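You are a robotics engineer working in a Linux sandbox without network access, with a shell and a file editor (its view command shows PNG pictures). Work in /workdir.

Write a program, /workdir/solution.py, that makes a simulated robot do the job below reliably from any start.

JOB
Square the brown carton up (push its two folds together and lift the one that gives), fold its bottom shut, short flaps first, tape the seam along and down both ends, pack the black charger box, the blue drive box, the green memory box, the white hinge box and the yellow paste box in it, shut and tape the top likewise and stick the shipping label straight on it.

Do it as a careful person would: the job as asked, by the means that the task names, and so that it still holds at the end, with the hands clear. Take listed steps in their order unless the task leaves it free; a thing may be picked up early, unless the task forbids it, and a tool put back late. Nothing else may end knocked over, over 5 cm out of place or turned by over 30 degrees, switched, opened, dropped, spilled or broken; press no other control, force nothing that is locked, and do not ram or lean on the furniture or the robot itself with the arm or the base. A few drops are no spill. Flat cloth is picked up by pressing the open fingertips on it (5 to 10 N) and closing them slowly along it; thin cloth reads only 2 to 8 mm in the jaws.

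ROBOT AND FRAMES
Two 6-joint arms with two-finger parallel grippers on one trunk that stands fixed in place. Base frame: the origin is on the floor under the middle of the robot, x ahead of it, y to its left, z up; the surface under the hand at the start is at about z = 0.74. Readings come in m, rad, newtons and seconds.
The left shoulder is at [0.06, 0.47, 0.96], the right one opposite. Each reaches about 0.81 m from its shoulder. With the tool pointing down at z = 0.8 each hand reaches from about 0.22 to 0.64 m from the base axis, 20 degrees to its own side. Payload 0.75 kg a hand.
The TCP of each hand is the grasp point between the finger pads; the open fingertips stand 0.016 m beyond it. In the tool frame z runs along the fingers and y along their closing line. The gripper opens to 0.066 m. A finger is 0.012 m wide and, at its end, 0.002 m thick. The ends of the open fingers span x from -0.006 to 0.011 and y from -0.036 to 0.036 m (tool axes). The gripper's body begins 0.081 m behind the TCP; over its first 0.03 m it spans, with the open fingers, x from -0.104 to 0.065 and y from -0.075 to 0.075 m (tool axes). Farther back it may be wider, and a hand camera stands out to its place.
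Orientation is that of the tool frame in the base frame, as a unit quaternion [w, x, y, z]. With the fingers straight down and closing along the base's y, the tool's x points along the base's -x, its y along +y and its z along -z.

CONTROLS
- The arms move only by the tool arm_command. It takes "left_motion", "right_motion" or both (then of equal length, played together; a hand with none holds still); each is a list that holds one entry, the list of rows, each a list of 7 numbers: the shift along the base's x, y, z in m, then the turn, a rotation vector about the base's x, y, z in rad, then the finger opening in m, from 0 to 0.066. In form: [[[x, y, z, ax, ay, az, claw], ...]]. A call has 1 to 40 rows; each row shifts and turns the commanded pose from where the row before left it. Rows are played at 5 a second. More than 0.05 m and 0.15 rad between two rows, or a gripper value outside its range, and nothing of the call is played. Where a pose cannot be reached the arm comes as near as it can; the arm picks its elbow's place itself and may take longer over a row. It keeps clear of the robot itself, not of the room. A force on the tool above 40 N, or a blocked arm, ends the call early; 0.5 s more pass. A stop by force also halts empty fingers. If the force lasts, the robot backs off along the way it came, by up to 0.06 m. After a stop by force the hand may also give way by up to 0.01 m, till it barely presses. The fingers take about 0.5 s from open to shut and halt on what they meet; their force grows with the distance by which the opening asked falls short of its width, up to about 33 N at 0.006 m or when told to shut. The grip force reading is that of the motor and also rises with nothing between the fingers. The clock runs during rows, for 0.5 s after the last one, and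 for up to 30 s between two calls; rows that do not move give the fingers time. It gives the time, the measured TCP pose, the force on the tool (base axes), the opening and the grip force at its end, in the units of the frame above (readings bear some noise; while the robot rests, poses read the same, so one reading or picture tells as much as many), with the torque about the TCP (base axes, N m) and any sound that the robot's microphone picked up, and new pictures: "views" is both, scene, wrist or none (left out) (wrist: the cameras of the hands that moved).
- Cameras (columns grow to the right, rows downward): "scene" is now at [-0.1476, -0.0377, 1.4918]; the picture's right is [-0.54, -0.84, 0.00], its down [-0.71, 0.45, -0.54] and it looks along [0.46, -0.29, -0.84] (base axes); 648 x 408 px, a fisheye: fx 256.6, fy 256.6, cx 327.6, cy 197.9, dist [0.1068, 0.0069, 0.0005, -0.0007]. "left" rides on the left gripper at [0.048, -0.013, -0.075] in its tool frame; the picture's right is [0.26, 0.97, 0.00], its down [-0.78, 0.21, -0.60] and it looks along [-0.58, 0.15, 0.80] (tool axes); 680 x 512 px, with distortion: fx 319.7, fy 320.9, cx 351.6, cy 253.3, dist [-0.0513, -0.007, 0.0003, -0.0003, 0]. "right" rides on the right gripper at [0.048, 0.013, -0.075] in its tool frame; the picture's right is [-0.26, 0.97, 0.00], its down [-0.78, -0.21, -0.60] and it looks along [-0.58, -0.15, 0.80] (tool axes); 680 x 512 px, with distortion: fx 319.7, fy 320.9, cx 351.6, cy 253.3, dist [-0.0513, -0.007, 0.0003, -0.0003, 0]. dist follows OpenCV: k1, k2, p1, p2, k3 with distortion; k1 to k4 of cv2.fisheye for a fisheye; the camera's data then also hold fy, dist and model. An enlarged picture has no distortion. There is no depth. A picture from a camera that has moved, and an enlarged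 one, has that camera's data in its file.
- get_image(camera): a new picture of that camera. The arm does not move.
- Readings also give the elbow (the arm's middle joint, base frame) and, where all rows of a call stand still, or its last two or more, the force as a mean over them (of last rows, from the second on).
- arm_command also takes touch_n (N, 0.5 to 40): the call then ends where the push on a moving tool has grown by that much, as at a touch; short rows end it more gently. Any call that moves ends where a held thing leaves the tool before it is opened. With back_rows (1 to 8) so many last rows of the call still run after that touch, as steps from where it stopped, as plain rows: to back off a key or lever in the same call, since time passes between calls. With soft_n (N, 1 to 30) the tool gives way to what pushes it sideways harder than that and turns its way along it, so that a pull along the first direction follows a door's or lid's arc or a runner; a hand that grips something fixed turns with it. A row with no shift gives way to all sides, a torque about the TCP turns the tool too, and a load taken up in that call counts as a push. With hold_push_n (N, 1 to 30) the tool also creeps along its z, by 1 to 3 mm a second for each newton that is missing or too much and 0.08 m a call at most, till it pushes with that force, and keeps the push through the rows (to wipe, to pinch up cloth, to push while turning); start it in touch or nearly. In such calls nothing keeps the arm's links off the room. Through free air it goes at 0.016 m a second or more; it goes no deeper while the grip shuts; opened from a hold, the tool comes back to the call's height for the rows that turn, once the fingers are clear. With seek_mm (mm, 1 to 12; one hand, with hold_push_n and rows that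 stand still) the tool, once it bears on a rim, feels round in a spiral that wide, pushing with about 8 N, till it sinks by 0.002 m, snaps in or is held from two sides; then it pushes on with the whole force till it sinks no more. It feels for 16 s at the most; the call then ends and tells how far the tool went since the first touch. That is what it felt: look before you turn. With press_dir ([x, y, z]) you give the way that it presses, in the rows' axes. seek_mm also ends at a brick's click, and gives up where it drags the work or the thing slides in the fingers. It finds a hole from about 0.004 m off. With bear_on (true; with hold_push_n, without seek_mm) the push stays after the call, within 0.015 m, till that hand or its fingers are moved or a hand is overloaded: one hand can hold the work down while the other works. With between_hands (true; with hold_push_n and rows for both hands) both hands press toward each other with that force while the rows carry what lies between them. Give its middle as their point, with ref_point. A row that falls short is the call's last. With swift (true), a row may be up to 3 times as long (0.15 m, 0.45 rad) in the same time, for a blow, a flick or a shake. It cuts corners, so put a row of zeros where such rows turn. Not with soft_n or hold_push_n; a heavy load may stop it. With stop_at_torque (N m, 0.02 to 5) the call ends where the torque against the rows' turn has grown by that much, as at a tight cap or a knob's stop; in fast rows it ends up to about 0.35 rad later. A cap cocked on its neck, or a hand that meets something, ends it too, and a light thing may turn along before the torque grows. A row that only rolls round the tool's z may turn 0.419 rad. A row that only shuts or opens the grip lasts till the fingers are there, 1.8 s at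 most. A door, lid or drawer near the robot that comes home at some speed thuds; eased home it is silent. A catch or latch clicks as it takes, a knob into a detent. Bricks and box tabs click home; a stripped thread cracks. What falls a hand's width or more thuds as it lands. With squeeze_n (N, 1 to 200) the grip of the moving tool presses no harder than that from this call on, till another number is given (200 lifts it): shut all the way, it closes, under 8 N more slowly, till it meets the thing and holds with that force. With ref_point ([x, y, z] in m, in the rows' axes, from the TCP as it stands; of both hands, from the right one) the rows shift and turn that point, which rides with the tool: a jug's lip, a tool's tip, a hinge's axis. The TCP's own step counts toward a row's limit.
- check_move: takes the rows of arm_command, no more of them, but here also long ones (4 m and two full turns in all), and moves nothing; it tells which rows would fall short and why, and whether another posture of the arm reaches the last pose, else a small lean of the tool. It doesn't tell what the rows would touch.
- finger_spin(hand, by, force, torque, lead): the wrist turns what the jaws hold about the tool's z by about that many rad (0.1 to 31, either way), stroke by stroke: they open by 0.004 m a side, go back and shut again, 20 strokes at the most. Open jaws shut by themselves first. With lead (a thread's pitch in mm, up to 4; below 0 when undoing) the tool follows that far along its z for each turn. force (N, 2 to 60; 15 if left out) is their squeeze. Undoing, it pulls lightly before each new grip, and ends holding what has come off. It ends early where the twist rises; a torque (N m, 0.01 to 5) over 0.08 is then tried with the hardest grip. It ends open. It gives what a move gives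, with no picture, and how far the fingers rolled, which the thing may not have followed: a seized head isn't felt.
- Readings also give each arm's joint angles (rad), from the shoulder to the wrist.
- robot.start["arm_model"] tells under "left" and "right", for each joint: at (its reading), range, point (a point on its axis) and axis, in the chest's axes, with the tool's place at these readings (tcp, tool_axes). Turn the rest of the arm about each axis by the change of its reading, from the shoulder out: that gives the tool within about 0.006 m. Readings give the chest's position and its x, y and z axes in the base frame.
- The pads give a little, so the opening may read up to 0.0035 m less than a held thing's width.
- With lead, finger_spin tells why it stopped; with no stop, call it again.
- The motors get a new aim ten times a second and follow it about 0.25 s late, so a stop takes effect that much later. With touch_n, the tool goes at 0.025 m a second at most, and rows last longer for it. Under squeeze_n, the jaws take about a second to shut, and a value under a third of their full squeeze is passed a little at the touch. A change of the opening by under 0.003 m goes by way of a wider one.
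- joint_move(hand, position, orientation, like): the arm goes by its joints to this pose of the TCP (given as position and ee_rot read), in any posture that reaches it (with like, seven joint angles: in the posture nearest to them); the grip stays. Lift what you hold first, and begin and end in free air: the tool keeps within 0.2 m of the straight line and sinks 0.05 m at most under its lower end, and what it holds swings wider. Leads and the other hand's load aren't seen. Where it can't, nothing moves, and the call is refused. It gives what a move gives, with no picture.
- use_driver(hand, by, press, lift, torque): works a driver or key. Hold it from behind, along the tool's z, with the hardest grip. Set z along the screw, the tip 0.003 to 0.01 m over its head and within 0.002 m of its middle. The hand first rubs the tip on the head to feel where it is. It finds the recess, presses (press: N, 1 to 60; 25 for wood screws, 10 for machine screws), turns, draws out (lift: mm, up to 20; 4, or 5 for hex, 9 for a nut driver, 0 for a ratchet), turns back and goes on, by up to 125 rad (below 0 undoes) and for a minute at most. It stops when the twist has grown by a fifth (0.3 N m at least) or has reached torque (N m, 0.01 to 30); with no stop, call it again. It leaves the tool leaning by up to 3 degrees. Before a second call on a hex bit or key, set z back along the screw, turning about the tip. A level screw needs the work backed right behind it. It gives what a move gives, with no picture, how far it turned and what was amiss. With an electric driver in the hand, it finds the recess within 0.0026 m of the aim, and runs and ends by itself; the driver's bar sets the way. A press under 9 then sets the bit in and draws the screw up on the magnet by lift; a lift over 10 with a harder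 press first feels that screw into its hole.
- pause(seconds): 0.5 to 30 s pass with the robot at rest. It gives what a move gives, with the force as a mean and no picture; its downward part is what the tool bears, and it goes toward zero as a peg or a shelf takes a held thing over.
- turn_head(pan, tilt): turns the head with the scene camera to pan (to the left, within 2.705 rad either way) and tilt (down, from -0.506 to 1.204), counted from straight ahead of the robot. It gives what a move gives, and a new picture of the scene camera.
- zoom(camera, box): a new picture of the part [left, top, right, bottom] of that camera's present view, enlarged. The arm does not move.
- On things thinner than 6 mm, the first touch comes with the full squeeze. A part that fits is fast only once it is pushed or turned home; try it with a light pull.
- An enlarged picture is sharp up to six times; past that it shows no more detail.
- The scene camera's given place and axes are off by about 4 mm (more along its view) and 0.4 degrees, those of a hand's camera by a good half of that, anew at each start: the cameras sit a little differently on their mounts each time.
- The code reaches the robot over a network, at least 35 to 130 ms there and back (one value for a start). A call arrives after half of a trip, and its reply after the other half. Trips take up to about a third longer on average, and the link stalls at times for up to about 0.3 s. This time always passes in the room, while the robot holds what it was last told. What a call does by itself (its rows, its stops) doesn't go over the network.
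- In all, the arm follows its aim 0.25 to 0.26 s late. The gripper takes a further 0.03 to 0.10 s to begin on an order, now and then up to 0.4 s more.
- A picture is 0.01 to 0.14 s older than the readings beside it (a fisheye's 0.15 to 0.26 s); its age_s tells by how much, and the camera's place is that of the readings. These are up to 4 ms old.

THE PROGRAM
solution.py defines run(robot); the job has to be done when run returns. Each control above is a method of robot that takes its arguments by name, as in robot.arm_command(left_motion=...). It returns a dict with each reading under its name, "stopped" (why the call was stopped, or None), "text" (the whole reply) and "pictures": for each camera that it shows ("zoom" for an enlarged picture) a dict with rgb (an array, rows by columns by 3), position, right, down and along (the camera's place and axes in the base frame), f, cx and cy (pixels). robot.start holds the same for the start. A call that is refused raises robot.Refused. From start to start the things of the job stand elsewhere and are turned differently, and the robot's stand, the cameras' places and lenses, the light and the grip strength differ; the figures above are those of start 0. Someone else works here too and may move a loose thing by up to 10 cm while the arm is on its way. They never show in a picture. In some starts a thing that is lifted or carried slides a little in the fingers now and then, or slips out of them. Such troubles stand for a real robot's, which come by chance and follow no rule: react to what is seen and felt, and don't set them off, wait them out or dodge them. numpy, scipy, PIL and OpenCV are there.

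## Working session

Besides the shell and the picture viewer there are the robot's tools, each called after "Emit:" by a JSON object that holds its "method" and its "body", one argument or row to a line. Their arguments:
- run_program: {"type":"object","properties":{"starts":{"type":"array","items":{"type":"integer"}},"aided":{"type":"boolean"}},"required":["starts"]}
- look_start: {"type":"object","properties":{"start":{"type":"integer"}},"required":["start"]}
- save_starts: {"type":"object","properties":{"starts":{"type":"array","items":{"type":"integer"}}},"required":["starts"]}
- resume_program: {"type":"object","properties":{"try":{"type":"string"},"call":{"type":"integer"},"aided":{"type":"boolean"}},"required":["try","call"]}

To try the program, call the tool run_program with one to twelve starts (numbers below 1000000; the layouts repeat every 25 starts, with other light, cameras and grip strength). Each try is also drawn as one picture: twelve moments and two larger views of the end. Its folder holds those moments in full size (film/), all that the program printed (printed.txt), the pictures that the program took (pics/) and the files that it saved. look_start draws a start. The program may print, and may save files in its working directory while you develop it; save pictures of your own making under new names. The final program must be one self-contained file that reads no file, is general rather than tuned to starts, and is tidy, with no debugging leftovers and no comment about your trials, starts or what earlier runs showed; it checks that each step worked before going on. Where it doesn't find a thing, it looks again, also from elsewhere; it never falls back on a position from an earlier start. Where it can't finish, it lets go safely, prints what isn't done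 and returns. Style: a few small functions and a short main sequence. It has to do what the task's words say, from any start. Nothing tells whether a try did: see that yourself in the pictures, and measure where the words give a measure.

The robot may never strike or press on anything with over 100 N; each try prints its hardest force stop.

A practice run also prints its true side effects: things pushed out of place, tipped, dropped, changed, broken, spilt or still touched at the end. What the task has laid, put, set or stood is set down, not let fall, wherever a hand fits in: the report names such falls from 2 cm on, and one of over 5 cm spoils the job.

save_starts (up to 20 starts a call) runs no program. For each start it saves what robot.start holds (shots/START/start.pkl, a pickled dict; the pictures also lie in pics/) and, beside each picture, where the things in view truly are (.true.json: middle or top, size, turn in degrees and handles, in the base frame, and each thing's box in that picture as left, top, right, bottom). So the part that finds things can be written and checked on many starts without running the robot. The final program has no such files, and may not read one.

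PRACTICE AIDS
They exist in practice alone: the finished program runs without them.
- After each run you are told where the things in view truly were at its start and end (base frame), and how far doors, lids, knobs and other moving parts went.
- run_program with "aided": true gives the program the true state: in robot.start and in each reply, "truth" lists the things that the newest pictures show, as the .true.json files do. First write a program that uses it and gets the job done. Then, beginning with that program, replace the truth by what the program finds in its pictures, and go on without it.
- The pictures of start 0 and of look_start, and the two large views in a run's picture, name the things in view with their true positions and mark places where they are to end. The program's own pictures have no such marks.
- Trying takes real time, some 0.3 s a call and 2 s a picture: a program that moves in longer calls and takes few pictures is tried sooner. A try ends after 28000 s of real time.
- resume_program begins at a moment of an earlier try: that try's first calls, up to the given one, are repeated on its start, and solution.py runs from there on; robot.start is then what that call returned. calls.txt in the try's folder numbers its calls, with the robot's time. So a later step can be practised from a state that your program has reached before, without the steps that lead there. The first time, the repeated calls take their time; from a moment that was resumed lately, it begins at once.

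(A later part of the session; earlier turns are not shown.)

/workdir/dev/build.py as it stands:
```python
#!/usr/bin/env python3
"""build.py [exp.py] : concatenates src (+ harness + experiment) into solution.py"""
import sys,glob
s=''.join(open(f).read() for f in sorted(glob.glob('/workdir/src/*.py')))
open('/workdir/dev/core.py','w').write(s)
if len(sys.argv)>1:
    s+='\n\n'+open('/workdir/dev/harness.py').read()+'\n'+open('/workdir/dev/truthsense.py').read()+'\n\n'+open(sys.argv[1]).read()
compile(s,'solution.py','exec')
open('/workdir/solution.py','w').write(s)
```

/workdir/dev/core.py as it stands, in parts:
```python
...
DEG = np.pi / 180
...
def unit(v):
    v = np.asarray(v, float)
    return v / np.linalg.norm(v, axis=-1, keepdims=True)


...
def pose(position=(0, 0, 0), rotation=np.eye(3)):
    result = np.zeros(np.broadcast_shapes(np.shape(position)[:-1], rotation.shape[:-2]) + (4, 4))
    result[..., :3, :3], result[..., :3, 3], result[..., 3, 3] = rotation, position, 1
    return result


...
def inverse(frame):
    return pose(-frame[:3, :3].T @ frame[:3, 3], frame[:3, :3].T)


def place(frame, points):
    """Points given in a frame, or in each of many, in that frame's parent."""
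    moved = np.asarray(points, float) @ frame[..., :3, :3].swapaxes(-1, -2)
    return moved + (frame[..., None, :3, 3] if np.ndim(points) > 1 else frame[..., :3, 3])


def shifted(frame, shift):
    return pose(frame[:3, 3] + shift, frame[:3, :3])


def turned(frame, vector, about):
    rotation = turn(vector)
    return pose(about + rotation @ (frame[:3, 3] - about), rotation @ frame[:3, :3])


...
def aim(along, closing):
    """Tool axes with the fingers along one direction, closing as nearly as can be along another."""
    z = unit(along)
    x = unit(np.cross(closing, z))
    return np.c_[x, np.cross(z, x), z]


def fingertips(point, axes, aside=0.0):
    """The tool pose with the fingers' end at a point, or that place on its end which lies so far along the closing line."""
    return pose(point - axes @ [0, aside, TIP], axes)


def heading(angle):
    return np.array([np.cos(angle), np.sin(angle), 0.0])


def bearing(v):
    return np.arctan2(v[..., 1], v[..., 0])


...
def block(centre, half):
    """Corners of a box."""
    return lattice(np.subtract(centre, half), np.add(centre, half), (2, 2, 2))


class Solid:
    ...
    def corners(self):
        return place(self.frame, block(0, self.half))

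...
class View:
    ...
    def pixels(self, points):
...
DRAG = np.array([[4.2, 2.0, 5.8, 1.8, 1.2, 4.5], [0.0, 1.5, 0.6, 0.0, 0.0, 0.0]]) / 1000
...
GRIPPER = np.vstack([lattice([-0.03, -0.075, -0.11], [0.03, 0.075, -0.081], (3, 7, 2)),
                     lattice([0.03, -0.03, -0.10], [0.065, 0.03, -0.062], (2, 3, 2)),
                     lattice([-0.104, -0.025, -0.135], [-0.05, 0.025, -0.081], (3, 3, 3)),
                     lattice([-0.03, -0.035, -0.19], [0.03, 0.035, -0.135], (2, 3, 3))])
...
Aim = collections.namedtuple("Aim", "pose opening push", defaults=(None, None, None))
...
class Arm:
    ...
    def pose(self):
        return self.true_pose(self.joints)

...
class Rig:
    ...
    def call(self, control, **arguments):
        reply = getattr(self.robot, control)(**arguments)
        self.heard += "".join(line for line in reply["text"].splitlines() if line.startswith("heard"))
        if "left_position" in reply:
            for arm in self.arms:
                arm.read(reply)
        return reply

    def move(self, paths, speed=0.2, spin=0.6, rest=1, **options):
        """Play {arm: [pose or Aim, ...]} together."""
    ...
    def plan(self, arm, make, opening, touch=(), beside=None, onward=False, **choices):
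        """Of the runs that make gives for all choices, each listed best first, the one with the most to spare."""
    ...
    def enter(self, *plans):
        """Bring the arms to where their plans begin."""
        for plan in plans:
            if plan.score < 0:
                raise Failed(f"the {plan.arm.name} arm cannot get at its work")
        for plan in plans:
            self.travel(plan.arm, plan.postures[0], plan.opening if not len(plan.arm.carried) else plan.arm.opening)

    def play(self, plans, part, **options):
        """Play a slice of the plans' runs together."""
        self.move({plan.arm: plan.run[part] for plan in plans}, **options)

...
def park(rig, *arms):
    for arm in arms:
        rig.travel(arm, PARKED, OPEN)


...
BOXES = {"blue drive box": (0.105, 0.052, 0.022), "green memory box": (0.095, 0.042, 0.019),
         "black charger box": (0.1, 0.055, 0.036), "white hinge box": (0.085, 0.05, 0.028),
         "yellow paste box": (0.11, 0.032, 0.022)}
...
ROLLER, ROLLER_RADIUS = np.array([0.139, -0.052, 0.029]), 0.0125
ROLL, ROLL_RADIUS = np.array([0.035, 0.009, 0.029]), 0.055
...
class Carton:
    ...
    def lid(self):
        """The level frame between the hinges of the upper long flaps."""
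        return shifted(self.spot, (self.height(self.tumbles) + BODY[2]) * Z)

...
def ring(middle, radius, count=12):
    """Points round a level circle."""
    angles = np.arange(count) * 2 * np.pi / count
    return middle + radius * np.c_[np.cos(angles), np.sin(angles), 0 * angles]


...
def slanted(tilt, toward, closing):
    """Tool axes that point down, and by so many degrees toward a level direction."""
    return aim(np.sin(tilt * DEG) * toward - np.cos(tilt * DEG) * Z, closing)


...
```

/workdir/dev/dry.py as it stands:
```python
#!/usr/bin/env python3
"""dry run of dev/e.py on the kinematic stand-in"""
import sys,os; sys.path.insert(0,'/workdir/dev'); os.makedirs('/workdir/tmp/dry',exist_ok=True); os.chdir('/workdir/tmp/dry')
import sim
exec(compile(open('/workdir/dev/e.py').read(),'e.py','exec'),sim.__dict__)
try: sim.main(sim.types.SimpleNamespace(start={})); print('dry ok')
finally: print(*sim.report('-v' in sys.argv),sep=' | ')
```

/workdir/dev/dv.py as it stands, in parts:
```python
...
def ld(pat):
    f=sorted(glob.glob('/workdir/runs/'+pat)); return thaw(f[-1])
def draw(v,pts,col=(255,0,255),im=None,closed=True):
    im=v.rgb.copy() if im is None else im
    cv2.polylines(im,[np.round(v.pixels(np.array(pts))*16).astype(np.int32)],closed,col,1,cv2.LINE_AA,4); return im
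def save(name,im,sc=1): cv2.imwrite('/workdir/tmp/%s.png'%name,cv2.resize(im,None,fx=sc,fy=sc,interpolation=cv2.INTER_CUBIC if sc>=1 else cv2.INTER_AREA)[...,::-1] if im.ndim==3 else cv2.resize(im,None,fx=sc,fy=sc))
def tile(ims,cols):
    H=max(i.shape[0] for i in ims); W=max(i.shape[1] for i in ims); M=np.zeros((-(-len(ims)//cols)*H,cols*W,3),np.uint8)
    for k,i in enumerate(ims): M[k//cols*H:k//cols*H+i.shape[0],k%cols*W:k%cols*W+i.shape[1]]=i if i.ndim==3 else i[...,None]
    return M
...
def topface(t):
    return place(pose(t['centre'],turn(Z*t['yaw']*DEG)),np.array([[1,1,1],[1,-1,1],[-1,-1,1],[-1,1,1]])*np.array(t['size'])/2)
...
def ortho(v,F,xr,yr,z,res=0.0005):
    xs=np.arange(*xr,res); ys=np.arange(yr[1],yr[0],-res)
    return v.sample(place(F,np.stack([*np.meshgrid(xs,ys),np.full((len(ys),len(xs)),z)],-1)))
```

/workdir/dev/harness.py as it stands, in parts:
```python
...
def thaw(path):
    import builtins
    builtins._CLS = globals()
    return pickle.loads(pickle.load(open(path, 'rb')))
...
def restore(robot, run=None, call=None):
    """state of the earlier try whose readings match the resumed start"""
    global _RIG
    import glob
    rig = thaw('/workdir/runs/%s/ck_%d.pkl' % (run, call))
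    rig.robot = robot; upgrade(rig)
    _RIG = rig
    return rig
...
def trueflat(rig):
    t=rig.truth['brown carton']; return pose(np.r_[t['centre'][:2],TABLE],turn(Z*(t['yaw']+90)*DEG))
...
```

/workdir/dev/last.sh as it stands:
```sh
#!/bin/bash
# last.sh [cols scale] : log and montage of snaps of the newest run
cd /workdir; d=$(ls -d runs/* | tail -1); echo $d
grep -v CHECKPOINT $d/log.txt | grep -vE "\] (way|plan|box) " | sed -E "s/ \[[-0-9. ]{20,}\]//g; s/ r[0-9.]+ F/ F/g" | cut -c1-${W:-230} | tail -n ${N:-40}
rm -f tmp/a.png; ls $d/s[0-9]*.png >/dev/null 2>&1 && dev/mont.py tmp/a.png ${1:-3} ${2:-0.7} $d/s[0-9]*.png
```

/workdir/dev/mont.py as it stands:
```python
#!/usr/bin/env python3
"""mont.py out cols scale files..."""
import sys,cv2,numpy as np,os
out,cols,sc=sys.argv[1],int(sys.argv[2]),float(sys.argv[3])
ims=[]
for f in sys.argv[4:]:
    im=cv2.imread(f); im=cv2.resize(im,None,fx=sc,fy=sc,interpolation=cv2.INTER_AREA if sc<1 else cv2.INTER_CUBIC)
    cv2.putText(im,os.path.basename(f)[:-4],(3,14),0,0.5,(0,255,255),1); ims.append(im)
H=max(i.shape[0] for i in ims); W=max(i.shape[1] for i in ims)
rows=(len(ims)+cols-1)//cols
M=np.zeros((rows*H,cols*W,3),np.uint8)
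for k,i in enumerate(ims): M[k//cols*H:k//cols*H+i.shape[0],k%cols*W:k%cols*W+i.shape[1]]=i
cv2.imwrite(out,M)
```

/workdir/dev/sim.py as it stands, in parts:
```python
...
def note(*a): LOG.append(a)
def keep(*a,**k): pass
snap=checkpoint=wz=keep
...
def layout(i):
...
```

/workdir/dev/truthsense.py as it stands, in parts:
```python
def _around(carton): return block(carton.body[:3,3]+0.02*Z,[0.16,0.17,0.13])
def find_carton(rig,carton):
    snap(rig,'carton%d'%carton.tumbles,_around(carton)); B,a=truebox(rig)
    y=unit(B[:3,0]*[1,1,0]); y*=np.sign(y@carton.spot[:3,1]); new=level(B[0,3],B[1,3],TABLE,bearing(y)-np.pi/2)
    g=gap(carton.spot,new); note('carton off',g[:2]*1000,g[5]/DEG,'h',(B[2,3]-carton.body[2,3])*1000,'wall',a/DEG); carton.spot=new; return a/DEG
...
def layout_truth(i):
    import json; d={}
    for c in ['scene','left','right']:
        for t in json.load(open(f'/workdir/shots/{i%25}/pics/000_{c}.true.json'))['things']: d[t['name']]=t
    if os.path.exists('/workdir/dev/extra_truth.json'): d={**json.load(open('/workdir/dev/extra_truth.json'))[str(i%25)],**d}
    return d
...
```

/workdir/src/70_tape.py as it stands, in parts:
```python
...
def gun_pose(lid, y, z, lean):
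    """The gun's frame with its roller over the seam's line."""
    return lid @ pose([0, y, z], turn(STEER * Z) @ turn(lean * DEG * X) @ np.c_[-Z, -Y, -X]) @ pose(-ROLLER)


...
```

View /workdir/tmp/a.png

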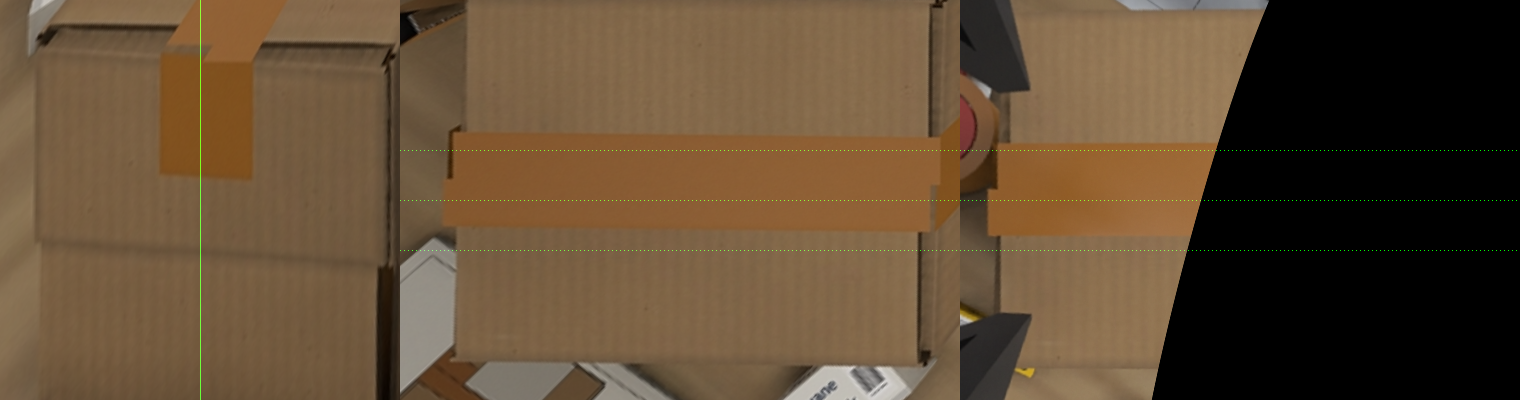

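```bash
cd /workdir && grep bundle -A3 runs/030_start19/log.txt | cut -c1-420; cat > tmp/w.py <<'E'
import sys; sys.path.insert(0,'/workdir/dev')
from dv import *
rig=thaw('/workdir/runs/051_start19/ck_103.pkl'); c=rig.world['carton']; T=layout_truth(19)
print(rig.head_errors[:3]*1000,rig.head_errors[3:]/DEG)
v=ld('051*/103_carton1.pkl'); w=ld('030_start19/035_all.pkl')
print(v.told[:3,3],w.told[:3,3],v.focal,v.centre,v.rgb.shape,v.model)
ims=[]
for u in (v,w):
    im=u.rgb.copy()
    for k in list(BOXES)+['label feeder']: draw(u,topface(T[k]),im=im)
    if u is v:
        draw(u,place(c.lid,[[.0935,.12,.002],[.0935,-.12,.002],[-.0935,-.12,.002],[-.0935,.12,.002]]),im=im)
        draw(u,place(c.spot,[[.0935,.1235,0],[.0935,-.1235,0],[-.0935,-.1235,0],[-.0935,.1235,0]]),im=im,col=(0,255,0))
    ims.append(im)
save('a',tile(ims,2),1.15)
E
python3 tmp/w.py
```

```text
[34] bundle 651 [ 39 147  44 169 155 191 115 188 150 231 133 171 126 174 183 146  65  47  61 101  67] 0.3473 [ 1.168  0.716 -0.518 -1.355  0.287 -0.553  0.045  0.214 -0.275 -0.531 -0.052  2.339  0.215  0.279  0.312  0.824  0.446  0.003 -1.524  0.396 -0.963  0.265 -0.48  -0.18   0.508  0.105 -0.928 -0.158
  0.843  0.446 -0.861 -0.768 -0.891  0.02  -0.715  1.672] [0.023 0.086 0.052 0.007 0.008 0.084 0.255 0.243 0.258 0.121 0.11  0.165 0.128 0.599 0.801 0.021 0.068 0.038 0.006 0.006 0.084 0.199 0.217 0.203 0.151 0.127 0.171 0.117 0.602 0.8   0.498 0.551 0.199
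 0.26  0.227 0.133]
[35] snap all ([0.46, -0.025, 0.742], -90.0, 0, [0.24, 0.101, 0.004]) {}
[-2.583 -2.304 -4.453] [ 0.007 -0.25   0.585]
[-0.129 -0.008  1.503] [-0.128 -0.008  1.503] [1141.2 1141.2] [ 76.  372.5] (648, 648, 3) None
```

View /workdir/tmp/a.png

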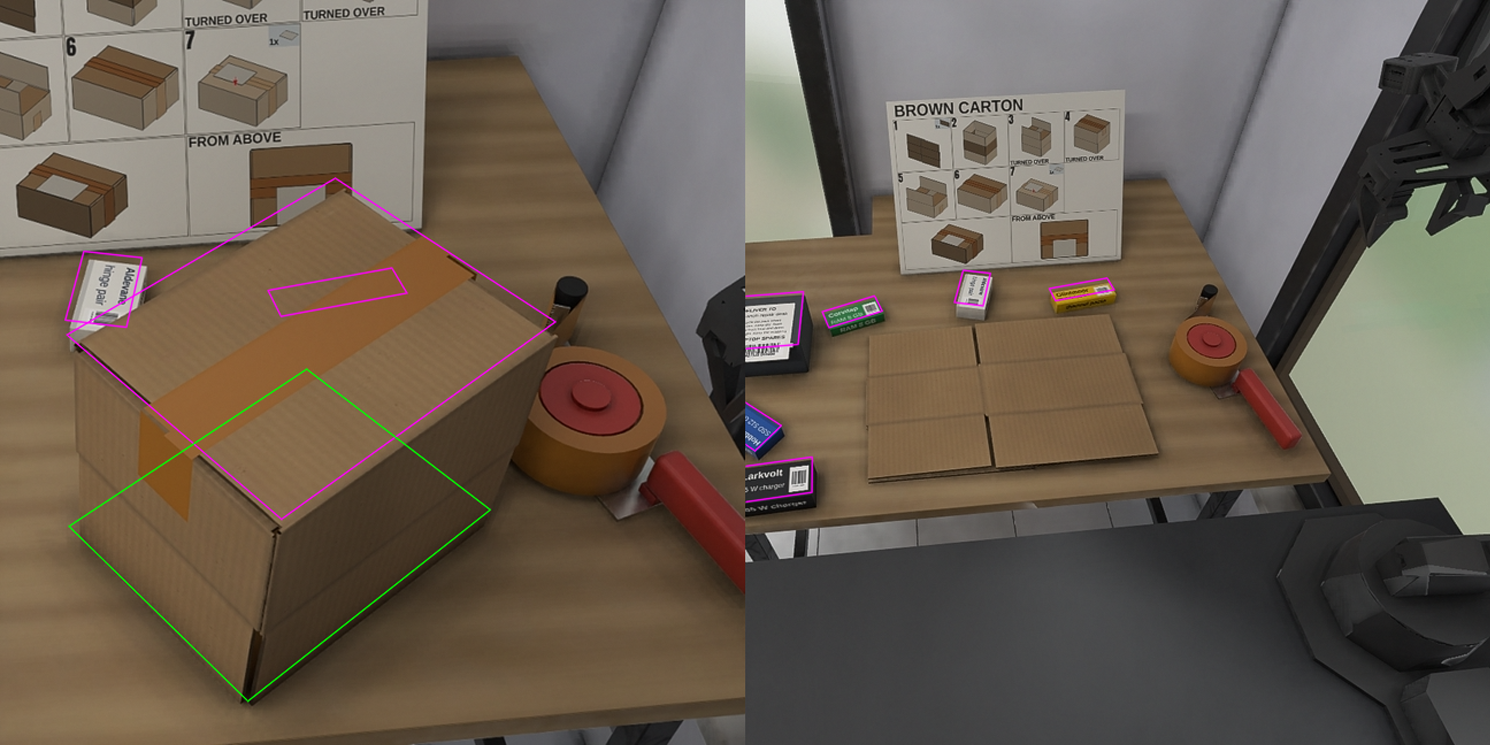

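```bash
cd /workdir && cat > tmp/w.py <<'E'
import sys; sys.path.insert(0,'/workdir/dev')
from dv import *
rig=thaw('/workdir/runs/051_start19/ck_103.pkl'); c=rig.world['carton']; T=layout_truth(19)
v=ld('051*/103_carton1.pkl'); w=ld('051*/105_end.pkl')
P=place(c.lid,[[.0935,.118,.002],[.0935,-.118,.002],[-.0935,-.118,.002],[-.0935,.118,.002]]); P=np.vstack([P,place(c.spot,[[-.0935,.1235,0]]),topface(T['white hinge box'])[:2],[[.462,-.458,.8]]])
ims=[]
for u,idx in ((v,range(8)),(w,[1,2,5,7])):
  for k in idx:
    p=u.pixels(P[k]); M=np.array([[5,0,100-5*p[0]],[0,5,100-5*p[1]]]); im=cv2.warpAffine(u.rgb,M,(200,200),flags=cv2.INTER_CUBIC); cv2.drawMarker(im,(100,100),(255,0,255),0,12); cv2.putText(im,'%d %.2fmm/px'%(k,np.linalg.norm(P[k]-u.eye)/u.focal[0]*1000),(3,14),0,0.45,(255,255,0)); ims.append(im)
save('a',tile(ims,6))
E
python3 tmp/w.py
```

```text
(no output)
```

View /workdir/tmp/a.png

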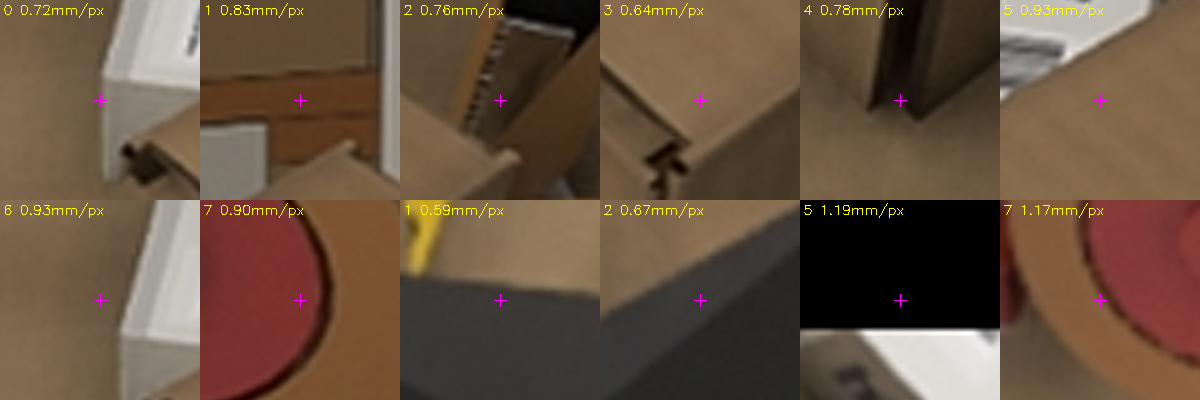

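```bash
cd /workdir
sed -i '/^# The loaded gun twists/d; /^STEER/d; s/turn(STEER \* Z) @ //' src/70_tape.py
cat > tmp/w.py <<'E'
import sys; sys.path.insert(0,'/workdir/dev')
from sim import *
S=430; ims=[]
col={'blue':(255,80,0),'gree':(0,170,0),'blac':(0,0,0),'whit':(150,150,150),'yell':(0,210,230),'labe':(200,0,200)}
for i in range(25):
    rig=layout(i); im=np.full((270,500,3),255,np.uint8); px=lambda p:np.round(np.c_[(0.45-p[:,1])*S,(0.8-p[:,0])*S]).astype(np.int32)
    for a in rig.arms:
        for r in (0.59,0.76): cv2.circle(im,tuple(map(int,px(a.shoulder[None])[0])),int(r*S),(235,215,215),1)
    f=trueflat(rig); cv2.fillPoly(im,[px(place(f,[[-.1415,.12,0],[.1415,.12,0],[.1415,-.3,0],[-.1415,-.3,0]]))],(150,190,220))
    for k,s in rig.world.items():
        if k[:4] in col: cv2.fillPoly(im,[px(s.corners[[1,3,7,5]])],col[k[:4]])
    g=rig.world['gun'].frame; cv2.fillPoly(im,[px(place(g,ring(ROLL,ROLL_RADIUS)))],(0,0,255)); cv2.polylines(im,[px(place(g,[[-.152,-.016,0],[0,0,0],ROLLER]))],False,(0,0,255),5)
    cv2.putText(im,str(i),(3,20),0,0.7,(0,0,0),2); cv2.rectangle(im,(0,0),(499,269),(0,0,0)); ims.append(im)
M=np.vstack([np.hstack(ims[k:k+5]) for k in range(0,25,5)]); cv2.imwrite('/workdir/tmp/a.png',cv2.resize(M,None,fx=0.75,fy=0.75,interpolation=cv2.INTER_AREA))
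E
python3 tmp/w.py
```

```text
Traceback (most recent call last):
  File "/workdir/tmp/w.py", line 6, in <module>
    rig=layout(i); im=np.full((270,500,3),255,np.uint8); px=lambda p:np.round(np.c_[(0.45-p[:,1])*S,(0.8-p[:,0])*S]).astype(np.int32)
  File "/workdir/dev/sim.py", line 28, in layout
    T=layout_truth(i); c=T['brown carton']['centre']
                         ~^^^^^^^^^^^^^^^^
KeyError: 'brown carton'
```

View /workdir/tmp/a.png

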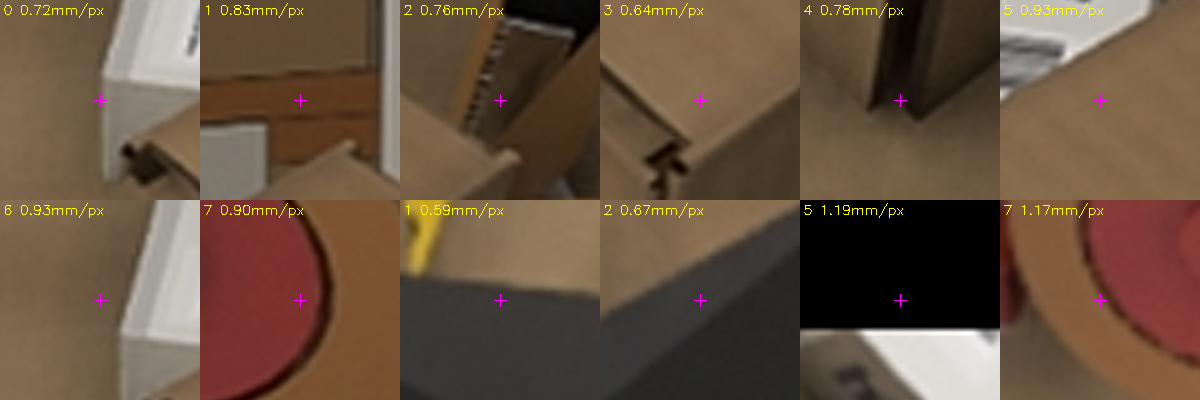

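```bash
cd /workdir && sed -i 's/^    rig=layout(i); im=/    if "brown carton" not in layout_truth(i): continue\n    rig=layout(i); im=/; s/^M=np.vstack/ims+=[ims[0]*0]*(25-len(ims))\nM=np.vstack/' tmp/w.py && python3 tmp/w.py
```

```text
(no output)
```

View /workdir/tmp/a.png

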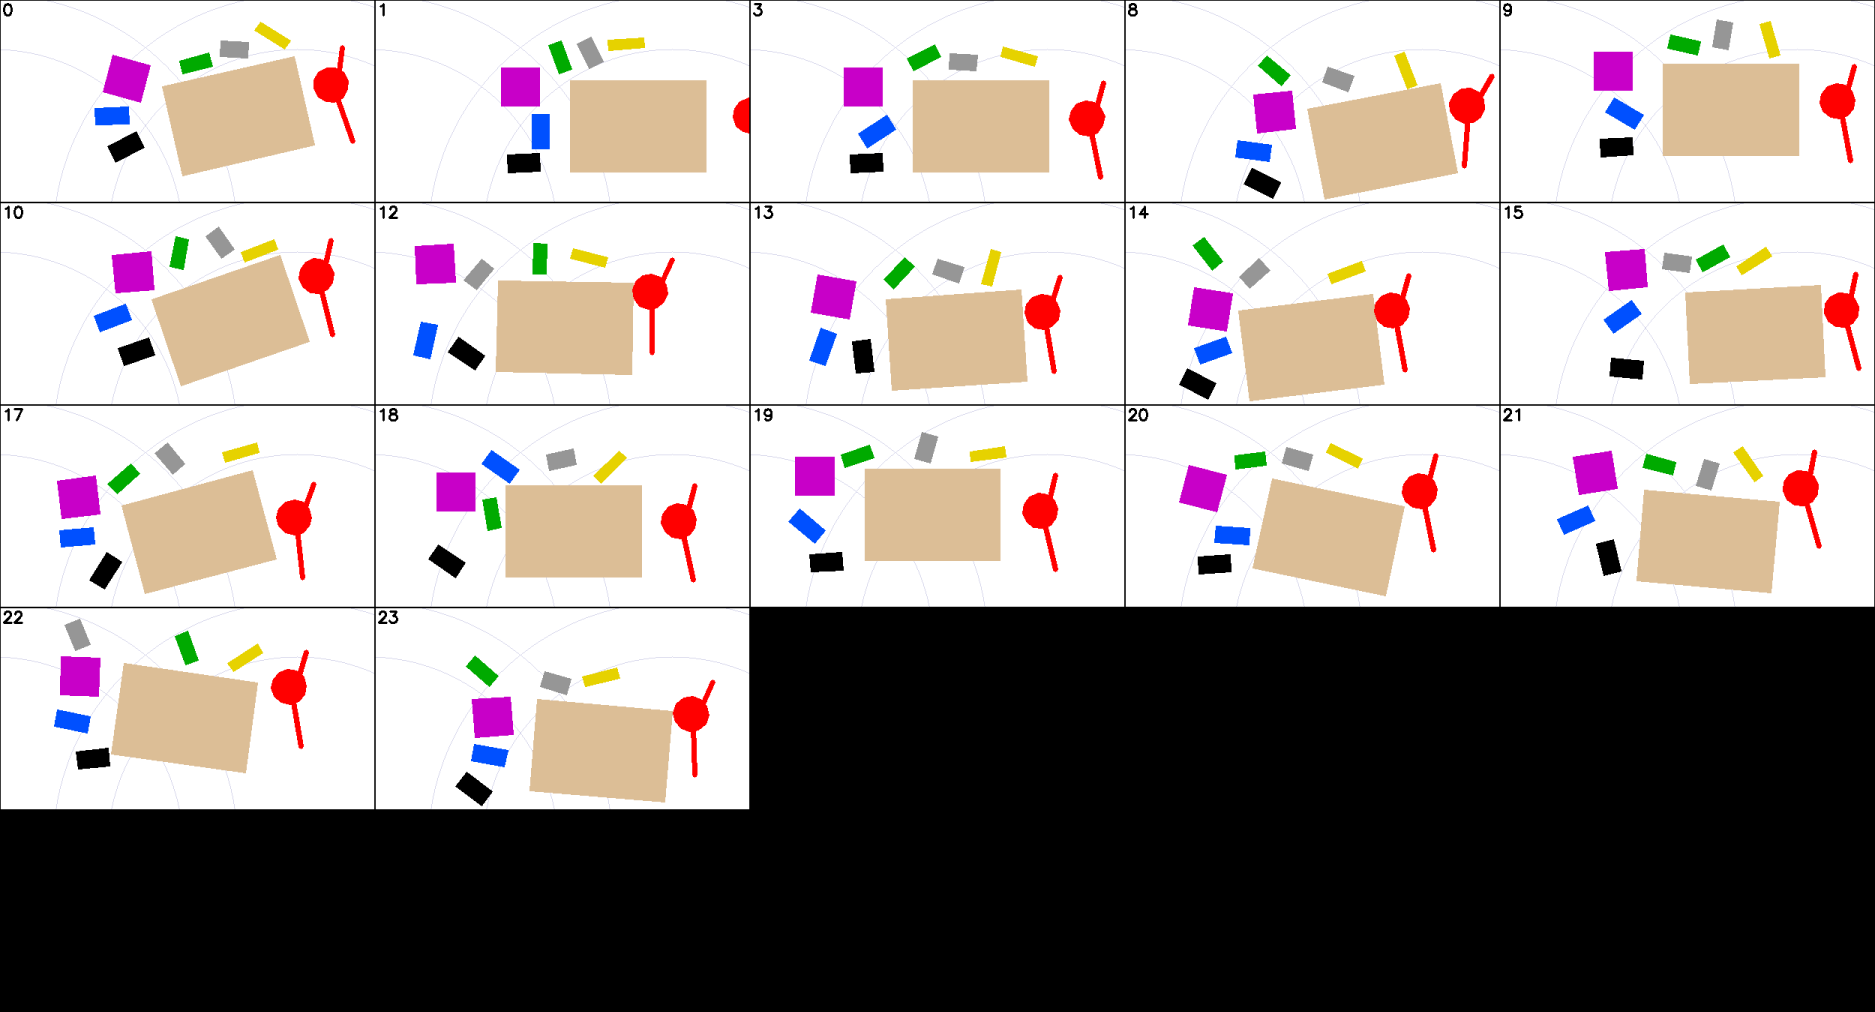

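```bash
cd /workdir
cat > dev/e.py <<'E'
def main(robot):
    rig=restore(robot,'050_start19',119); L,R=rig.arms; c=rig.world['carton']; lid=c.lid
    park(rig,L)
    at=lambda x,z: lid@fingertips([x,0,z],aim(-Z,-Y))
    p=rig.plan(R,lambda:[at(0.0195,0.11)],0.04); rig.enter(p)
    rig.move({R:[at(0.0195,0.035)]})
    for off in (0,4,8,12,16,-4,-8,-12,-16):
        x=0.0195+off/1000
        rig.move({R:[at(x,0.035)]},rest=2); rig.move({R:[at(x,-0.035)]},speed=0.04,rest=2)
        note('OFF',off,np.round((inverse(lid)@R.pose)[:3,3]*1000+[0,0,-16],1),np.round(R.force))
        if off in (0,-8): snap(rig,'in%d'%off,_around(c))
        rig.move({R:[at(x,0.035)]},speed=0.1)
    rig.move({R:[at(0.0195,0.11)]}); find_carton(rig,c); park(rig,R)
    b=rig.world.pop('green memory box'); top=b.frame@pose(b.half[2]*Z)
    def run(tilt,swing):
        tw=heading(swing*DEG); ax=slanted(tilt,tw,np.cross(Z,tw)); A=fingertips(top[:3,3]+0.003*Z,ax); B=turned(shifted(A,[-0.13,-0.02,0]),-30*DEG*Z,top[:3,3]+[-0.13,-0.02,0])
        return [shifted(A,0.06*Z),A,Aim(A,None,-4*Z),Aim(B,None,-4*Z),Aim(B,None,0*Z),shifted(B,0.06*Z)]
    p=rig.plan(L,run,0.03,tilt=(40,48,55),swing=(-20,-10,-30,0)); rig.enter(p)
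    rig.play([p],np.s_[1:3],speed=0.05); rig.play([p],np.s_[3:],speed=0.06)
    snap(rig,'drag',block(b.middle,[0.2,0.2,0.05])); t=rig.truth['green memory box']; note('OFF green',b.middle,bearing(b.frame[:3,0])/DEG,t['centre'],t['yaw'])
E
python3 dev/build.py dev/e.py && python3 dev/dry.py -v
```

```text
main r 0.10 [] q6@0% | main l -0.01 [40, -20] body/label feeder@18%Traceback (most recent call last):
  File "/workdir/dev/dry.py", line 6, in <module>
    try: sim.main(sim.types.SimpleNamespace(start={})); print('dry ok')
         ~~~~~~~~^^^^^^^^^^^^^^^^^^^^^^^^^^^^^^^^^^^^^
  File "e.py", line 18, in main
    before=self.plan; r=_row(self,aim); q,sp=self.posture(aim.pose,self.plan)
                                                                  ^^^^^^^^^^^
  File "core", line 477, in enter
sim.Failed: the left arm cannot get at its work
```

```bash
cd /workdir && sed -i 's/fingertips(\[x,0,z\],aim(-Z,-Y))/fingertips([-x,0,z],aim(-Z,Y))/; s/tilt=(40,48,55),swing=(-20,-10,-30,0)/tilt=(40,48,33,55),swing=(-30,-45,-15,-60,0,15)/' dev/e.py && python3 dev/build.py dev/e.py && python3 dev/dry.py -v
```

```text
dry ok
main r 0.67 []  | main l 0.31 [33, -15] body/label feeder@18%
```

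Emit:
{"method": "resume_program", "body": {
  "try": "050_start19",
  "call": 119,
  "aided": true
}}

```text
start 19: the program ran to its end; ended at 436 s after 39 calls; force stops 0; side effects: none; picture: runs/052_start19/film.png
truly, at the start (base frame, m): brown carton middle [0.46, -0.025, 0.742], turned -90.0 degrees; black charger box middle [0.313, 0.214, 0.758], turned -87.0 degrees; brown carton inside top [0.415, -0.025, 0.833], turned -90.0 degrees; blue drive box middle [0.425, 0.274, 0.751], turned 50.0 degrees; green memory box middle [0.642, 0.118, 0.749], turned -72.0 degrees; white hinge box middle [0.668, -0.095, 0.754], turned 164.0 degrees; yellow paste box middle [0.648, -0.287, 0.751], turned -82.0 degrees; shipping label middle [0.558, 0.25, 0.815], turned -90.0 degrees; brown carton back bottom flap middle [0.364, -0.205, 0.752], turned to 0.0 degrees (shut 90.0, open 0.0); label feeder middle [0.581, 0.25, 0.777], turned -90.0 degrees; brown carton back wall middle [0.46, -0.205, 0.752], turned to 178.0 degrees (shut 90.0, open 0.0); brown carton front bottom flap middle [0.364, -0.025, 0.742], turned to 0.0 degrees (shut 90.0, open 0.0); brown carton left bottom flap middle [0.368, 0.005, 0.749], turned to 0.0 degrees (shut 90.0, open 0.0); lithium cell middle [0.396, 0.393, 0.755], turned 90.0 degrees; lithium cell middle [0.434, 0.393, 0.755], turned -90.0 degrees; brown carton left wall middle [0.46, 0.005, 0.749], turned to 2.0 degrees (shut 90.0, open 0.0)
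truly, at the end (base frame, m): brown carton middle [0.505, -0.151, 0.792], turned -57.0 degrees; black charger box middle [0.313, 0.214, 0.758], turned -87.0 degrees; brown carton inside top [0.427, -0.201, 0.748], turned -57.0 degrees; blue drive box middle [0.425, 0.274, 0.751], turned 50.0 degrees; green memory box middle [0.518, 0.106, 0.749], turned -101.0 degrees; white hinge box middle [0.668, -0.095, 0.754], turned 164.0 degrees; yellow paste box middle [0.648, -0.287, 0.751], turned -82.0 degrees; shipping label middle [0.558, 0.25, 0.815], turned -90.0 degrees; label feeder middle [0.581, 0.25, 0.777], turned -90.0 degrees; brown carton left wall middle [0.363, -0.101, 0.792], turned to 87.9 degrees (shut 90.0, open 0.0); brown carton left top flap middle [0.363, -0.101, 0.885], turned to -0.0 degrees (shut 90.0, open 0.0); brown carton front top flap middle [0.505, -0.151, 0.889], turned to 0.0 degrees (shut 90.0, open 0.0); brown carton left bottom flap middle [0.389, -0.139, 0.746], turned to 89.7 degrees (shut 90.0, open 0.0); lithium cell middle [0.51, 0.393, 0.755], turned -90.0 degrees; brown carton front bottom flap middle [0.466, -0.176, 0.742], turned to 90.0 degrees (shut 90.0, open 0.0); lithium cell middle [0.472, 0.393, 0.755], turned -90.0 degrees
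truly, parts that move: brown carton back bottom flap turns from 90 (shut) to 0 (open) degrees: 0 at the start, 0 to 90.3 on the way, 89.9 at the end; brown carton back wall turns from 90 (shut) to 0 (open) degrees: 178 at the start, 91.6 to 178 on the way, 92.1 at the end; brown carton front bottom flap turns from 90 (shut) to 0 (open) degrees: 0 at the start, 0 to 90.2 on the way, 90 at the end; brown carton left bottom flap turns from 90 (shut) to 0 (open) degrees: 0 at the start, 0 to 90 on the way, 89.7 at the end; brown carton left wall turns from 90 (shut) to 0 (open) degrees: 2 at the start, 2 to 88.4 on the way, 87.9 at the end; brown carton right bottom flap turns from 90 (shut) to 0 (open) degrees: 88.8 at the start, 88.8 to 90 on the way, 89.7 at the end; brown carton left top flap turns from 90 (shut) to 0 (open) degrees: -0 at the start, -0 to -0 on the way, -0 at the end; brown carton front top flap turns from 90 (shut) to 0 (open) degrees: 1.9 at the start, -0.9 to 1.9 on the way, 0 at the end
```

```bash
cd /workdir && dev/last.sh 4 0.6 >/dev/null; grep -E "OFF|off|stopped|snap in" $(ls -d runs/* | tail -1)/log.txt | cut -c1-220; tail -n 5 $(ls -d runs/* | tail -1)/log.txt | cut -c1-120
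```

```text
[124] OFF 0 [-14.7   2.8 -27.7] [1. 1. 7.]
[125] snap in0 ([0.509, -0.151, 0.792], -58.0, 90, [0.24, 0.101, 0.004]) {'bw': 92.1, 'btf': 0.2, 'bbf': 90.0, 'fbf': 90.0, 'ftf': -0.2, 'lbf': 89.8, 'rbf': 89.8, 'lw': 87.9}
[128] OFF 4 [-22.5   2.5 -33.6] [0. 0. 3.]
[131] OFF 8 [-28.6   1.8 -35.5] [0. 0. 2.]
[134] OFF 12 [-32.8   2.  -33.9] [2. 0. 1.]
[137] OFF 16 [-36.1   1.7 -33.1] [0. 0. 2.]
[140] OFF -4 [-12.4   0.6 -28. ] [-0.  0.  8.]
[143] OFF -8 [ -9.7   0.3 -28.4] [-1.  1.  6.]
[144] snap in-8 ([0.505, -0.151, 0.792], -57.0, 89, [0.24, 0.101, 0.004]) {'bw': 92.1, 'fbf': 90.0, 'bbf': 90.0, 'ftf': -0.9, 'btf': -1.2, 'lbf': 89.7, 'rbf': 89.7, 'lw': 87.9}
[147] OFF -12 [ -5.9   0.3 -30.3] [1. 0. 6.]
[150] OFF -16 [ -3.3  -0.  -31.8] [1. 0. 6.]
[153] carton off [-4.285 -2.044] 0.7905 h -2.0 wall 87.9
[158] OFF green [0.642 0.118 0.749] -72.0 [0.518, 0.106, 0.749] -101.0
[155] t429  L p[0.633 0.115 0.833] e[-1 -5 -2] r0.3 F[-7  4  1] w29.8 [ 0.6  1.   0.9 -0.2  0.7  0.5] 
[156] t432  L p[0.632 0.116 0.774] e[-1 -5 -1] r0.4 F[-5  3  3] w29.7  
[157] t436  L p[0.507 0.104 0.833] e[ 1  0 -2] r0.3 F[ 0  0 -2] w29.8 [ 0.6  0.6  1.6  0.2  0.4 -0.2] 
[158] snap drag ([0.505, -0.151, 0.792], -57.0, 90, [0.24, 0.101, 0.004]) {'lw': 87.9, 'ltf': -0.0, 'ftf': 0.0, 'lbf': 8
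[158] OFF green [0.642 0.118 0.749] -72.0 [0.518, 0.106, 0.749] -101.0
```

View /workdir/tmp/a.png

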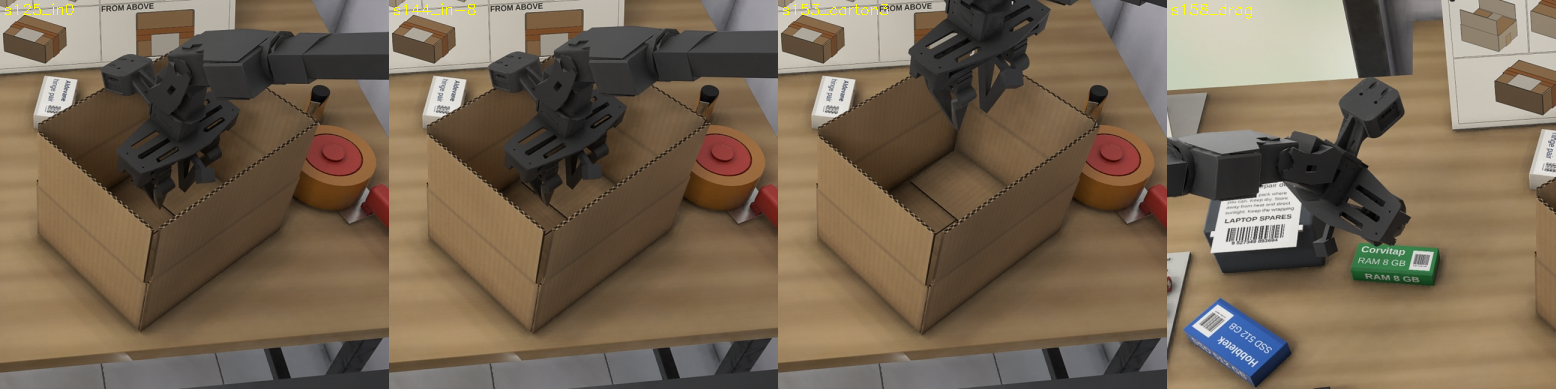

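```bash
cd /workdir
cat > dev/e.py <<'E'
def main(robot):
    rig=restore(robot,'050_start19',119); L,R=rig.arms; c=rig.world['carton']; lid=c.lid
    P=np.array([0.33,0.05,1.06]); los=unit(P-rig.overview.eye)
    for name,make in (('side',lambda roll:[pose(P-0.09*Y,aim(-Y+los*(los@Y),roll*los))]),('front',lambda roll:[pose(P-0.09*Y,aim(-Y+los*(los@Y),roll*np.cross(los,Y)))])):
        p=rig.plan(L,make,0.05,roll=(1,-1)); rig.enter(p); rig.call('pause',seconds=1); v=snap(rig,name,block(P+0.01*Y,[0.1,0.12,0.1])); keep(name+'pose',L.pose)
E
python3 dev/build.py dev/e.py && python3 dev/dry.py -v
```

```text
dry ok
main l 0.94 [1]  | main l 0.94 [1] 
```

Emit:
{"method": "resume_program", "body": {
  "try": "050_start19",
  "call": 119
}}

```text
start 19: the program ran to its end; ended at 366 s after 6 calls; force stops 0; side effects: none; picture: runs/053_start19/film.png
truly, at the start (base frame, m): brown carton middle [0.46, -0.025, 0.742], turned -90.0 degrees; black charger box middle [0.313, 0.214, 0.758], turned -87.0 degrees; brown carton inside top [0.415, -0.025, 0.833], turned -90.0 degrees; blue drive box middle [0.425, 0.274, 0.751], turned 50.0 degrees; green memory box middle [0.642, 0.118, 0.749], turned -72.0 degrees; white hinge box middle [0.668, -0.095, 0.754], turned 164.0 degrees; yellow paste box middle [0.648, -0.287, 0.751], turned -82.0 degrees; shipping label middle [0.558, 0.25, 0.815], turned -90.0 degrees; brown carton back bottom flap middle [0.364, -0.205, 0.752], turned to 0.0 degrees (shut 90.0, open 0.0); label feeder middle [0.581, 0.25, 0.777], turned -90.0 degrees; brown carton back wall middle [0.46, -0.205, 0.752], turned to 178.0 degrees (shut 90.0, open 0.0); brown carton front bottom flap middle [0.364, -0.025, 0.742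], turned to 0.0 degrees (shut 90.0, open 0.0); brown carton left bottom flap middle [0.368, 0.005, 0.749], turned to 0.0 degrees (shut 90.0, open 0.0); lithium cell middle [0.396, 0.393, 0.755], turned 90.0 degrees; lithium cell middle [0.434, 0.393, 0.755], turned -90.0 degrees; brown carton left wall middle [0.46, 0.005, 0.749], turned to 2.0 degrees (shut 90.0, open 0.0)
truly, at the end (base frame, m): brown carton middle [0.509, -0.151, 0.792], turned -58.0 degrees; black charger box middle [0.313, 0.214, 0.758], turned -87.0 degrees; blue drive box middle [0.425, 0.274, 0.751], turned 50.0 degrees; green memory box middle [0.642, 0.118, 0.749], turned -72.0 degrees; white hinge box middle [0.668, -0.095, 0.754], turned 164.0 degrees; yellow paste box middle [0.648, -0.287, 0.751], turned -82.0 degrees; shipping label middle [0.558, 0.25, 0.815], turned -90.0 degrees; brown carton right top flap middle [0.498, -0.305, 0.885], turned to 0.0 degrees (shut 90.0, open 0.0); brown carton right wall middle [0.497, -0.306, 0.792], turned to 87.9 degrees (shut 90.0, open 0.0); brown carton right bottom flap middle [0.472, -0.268, 0.745], turned to 89.8 degrees (shut 90.0, open 0.0); red tape gun middle [0.462, -0.458, 0.769], turned 18.0 degrees; brown carton front top flap middle [0.508, -0.151, 0.889], turned to 1.0 degrees (shut 90.0, open 0.0); brown carton left top flap middle [0.368, -0.099, 0.885], turned to -0.0 degrees (shut 90.0, open 0.0); brown carton front bottom flap middle [0.47, -0.175, 0.742], turned to 90.0 degrees (shut 90.0, open 0.0); brown carton back top flap middle [0.357, -0.254, 0.889], turned to 0.2 degrees (shut 90.0, open 0.0); brown carton back bottom flap middle [0.395, -0.229, 0.742], turned to 90.0 degrees (shut 90.0, open 0.0)
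truly, parts that move: brown carton back bottom flap turns from 90 (shut) to 0 (open) degrees: 0 at the start, 0 to 90 on the way, 90 at the end; brown carton back wall turns from 90 (shut) to 0 (open) degrees: 178 at the start, 178 to 178 on the way, 178 at the end; brown carton front bottom flap turns from 90 (shut) to 0 (open) degrees: 0 at the start, 0 to 90 on the way, 90 at the end; brown carton left bottom flap turns from 90 (shut) to 0 (open) degrees: 0 at the start, 0 to 89.8 on the way, 89.8 at the end; brown carton left wall turns from 90 (shut) to 0 (open) degrees: 2 at the start, 2 to 87.9 on the way, 87.9 at the end; brown carton right top flap turns from 90 (shut) to 0 (open) degrees: 0 at the start, 0 to 0 on the way, 0 at the end; brown carton left top flap turns from 90 (shut) to 0 (open) degrees: -0 at the start, -0 to -0 on the way, -0 at the end; brown carton right wall turns from 90 (shut) to 0 (open) degrees: 87.9 at the start, 87.9 to 87.9 on the way, 87.9 at the end
```

```bash
cd /workdir && cat > tmp/w.py <<'E'
import sys; sys.path.insert(0,'/workdir/dev')
from dv import *
ims=[]
for name,A in (('side',np.c_[X,-Z,Y]),('front',np.c_[Y,-Z,-X])):
    v=ld('053*/*_%s.pkl'%name); P=ld('053*/*_%spose.pkl'%name); F=P@pose(0*Z,A)
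    im=ortho(v,F,(-0.15,0.15),(-0.03,0.26),0,0.0005); im=np.clip(255*(im/255.)**0.6,0,255).astype(np.uint8)
    for k in range(-14,15,2): im[::5,300+20*k]=(255,255,0); cv2.putText(im,str(k),(292+20*k,575),0,0.4,(255,0,0))
    for k in range(0,26,2): im[520-20*k,::5]=(255,255,0); cv2.putText(im,str(-k),(0,520-20*k),0,0.4,(255,0,0))
    for g in place(inverse(F),place(P,GRIPPER)): cv2.circle(im,(int(300+g[0]*2000),int(520-g[1]*2000)),2,(255,0,255),-1)
    print(place(inverse(P),v.eye)); ims.append(im)
save('a',tile(ims,2))
E
python3 tmp/w.py
```

```text
[-0.001 -0.636 -0.094]
[-0.635  0.003 -0.092]
```

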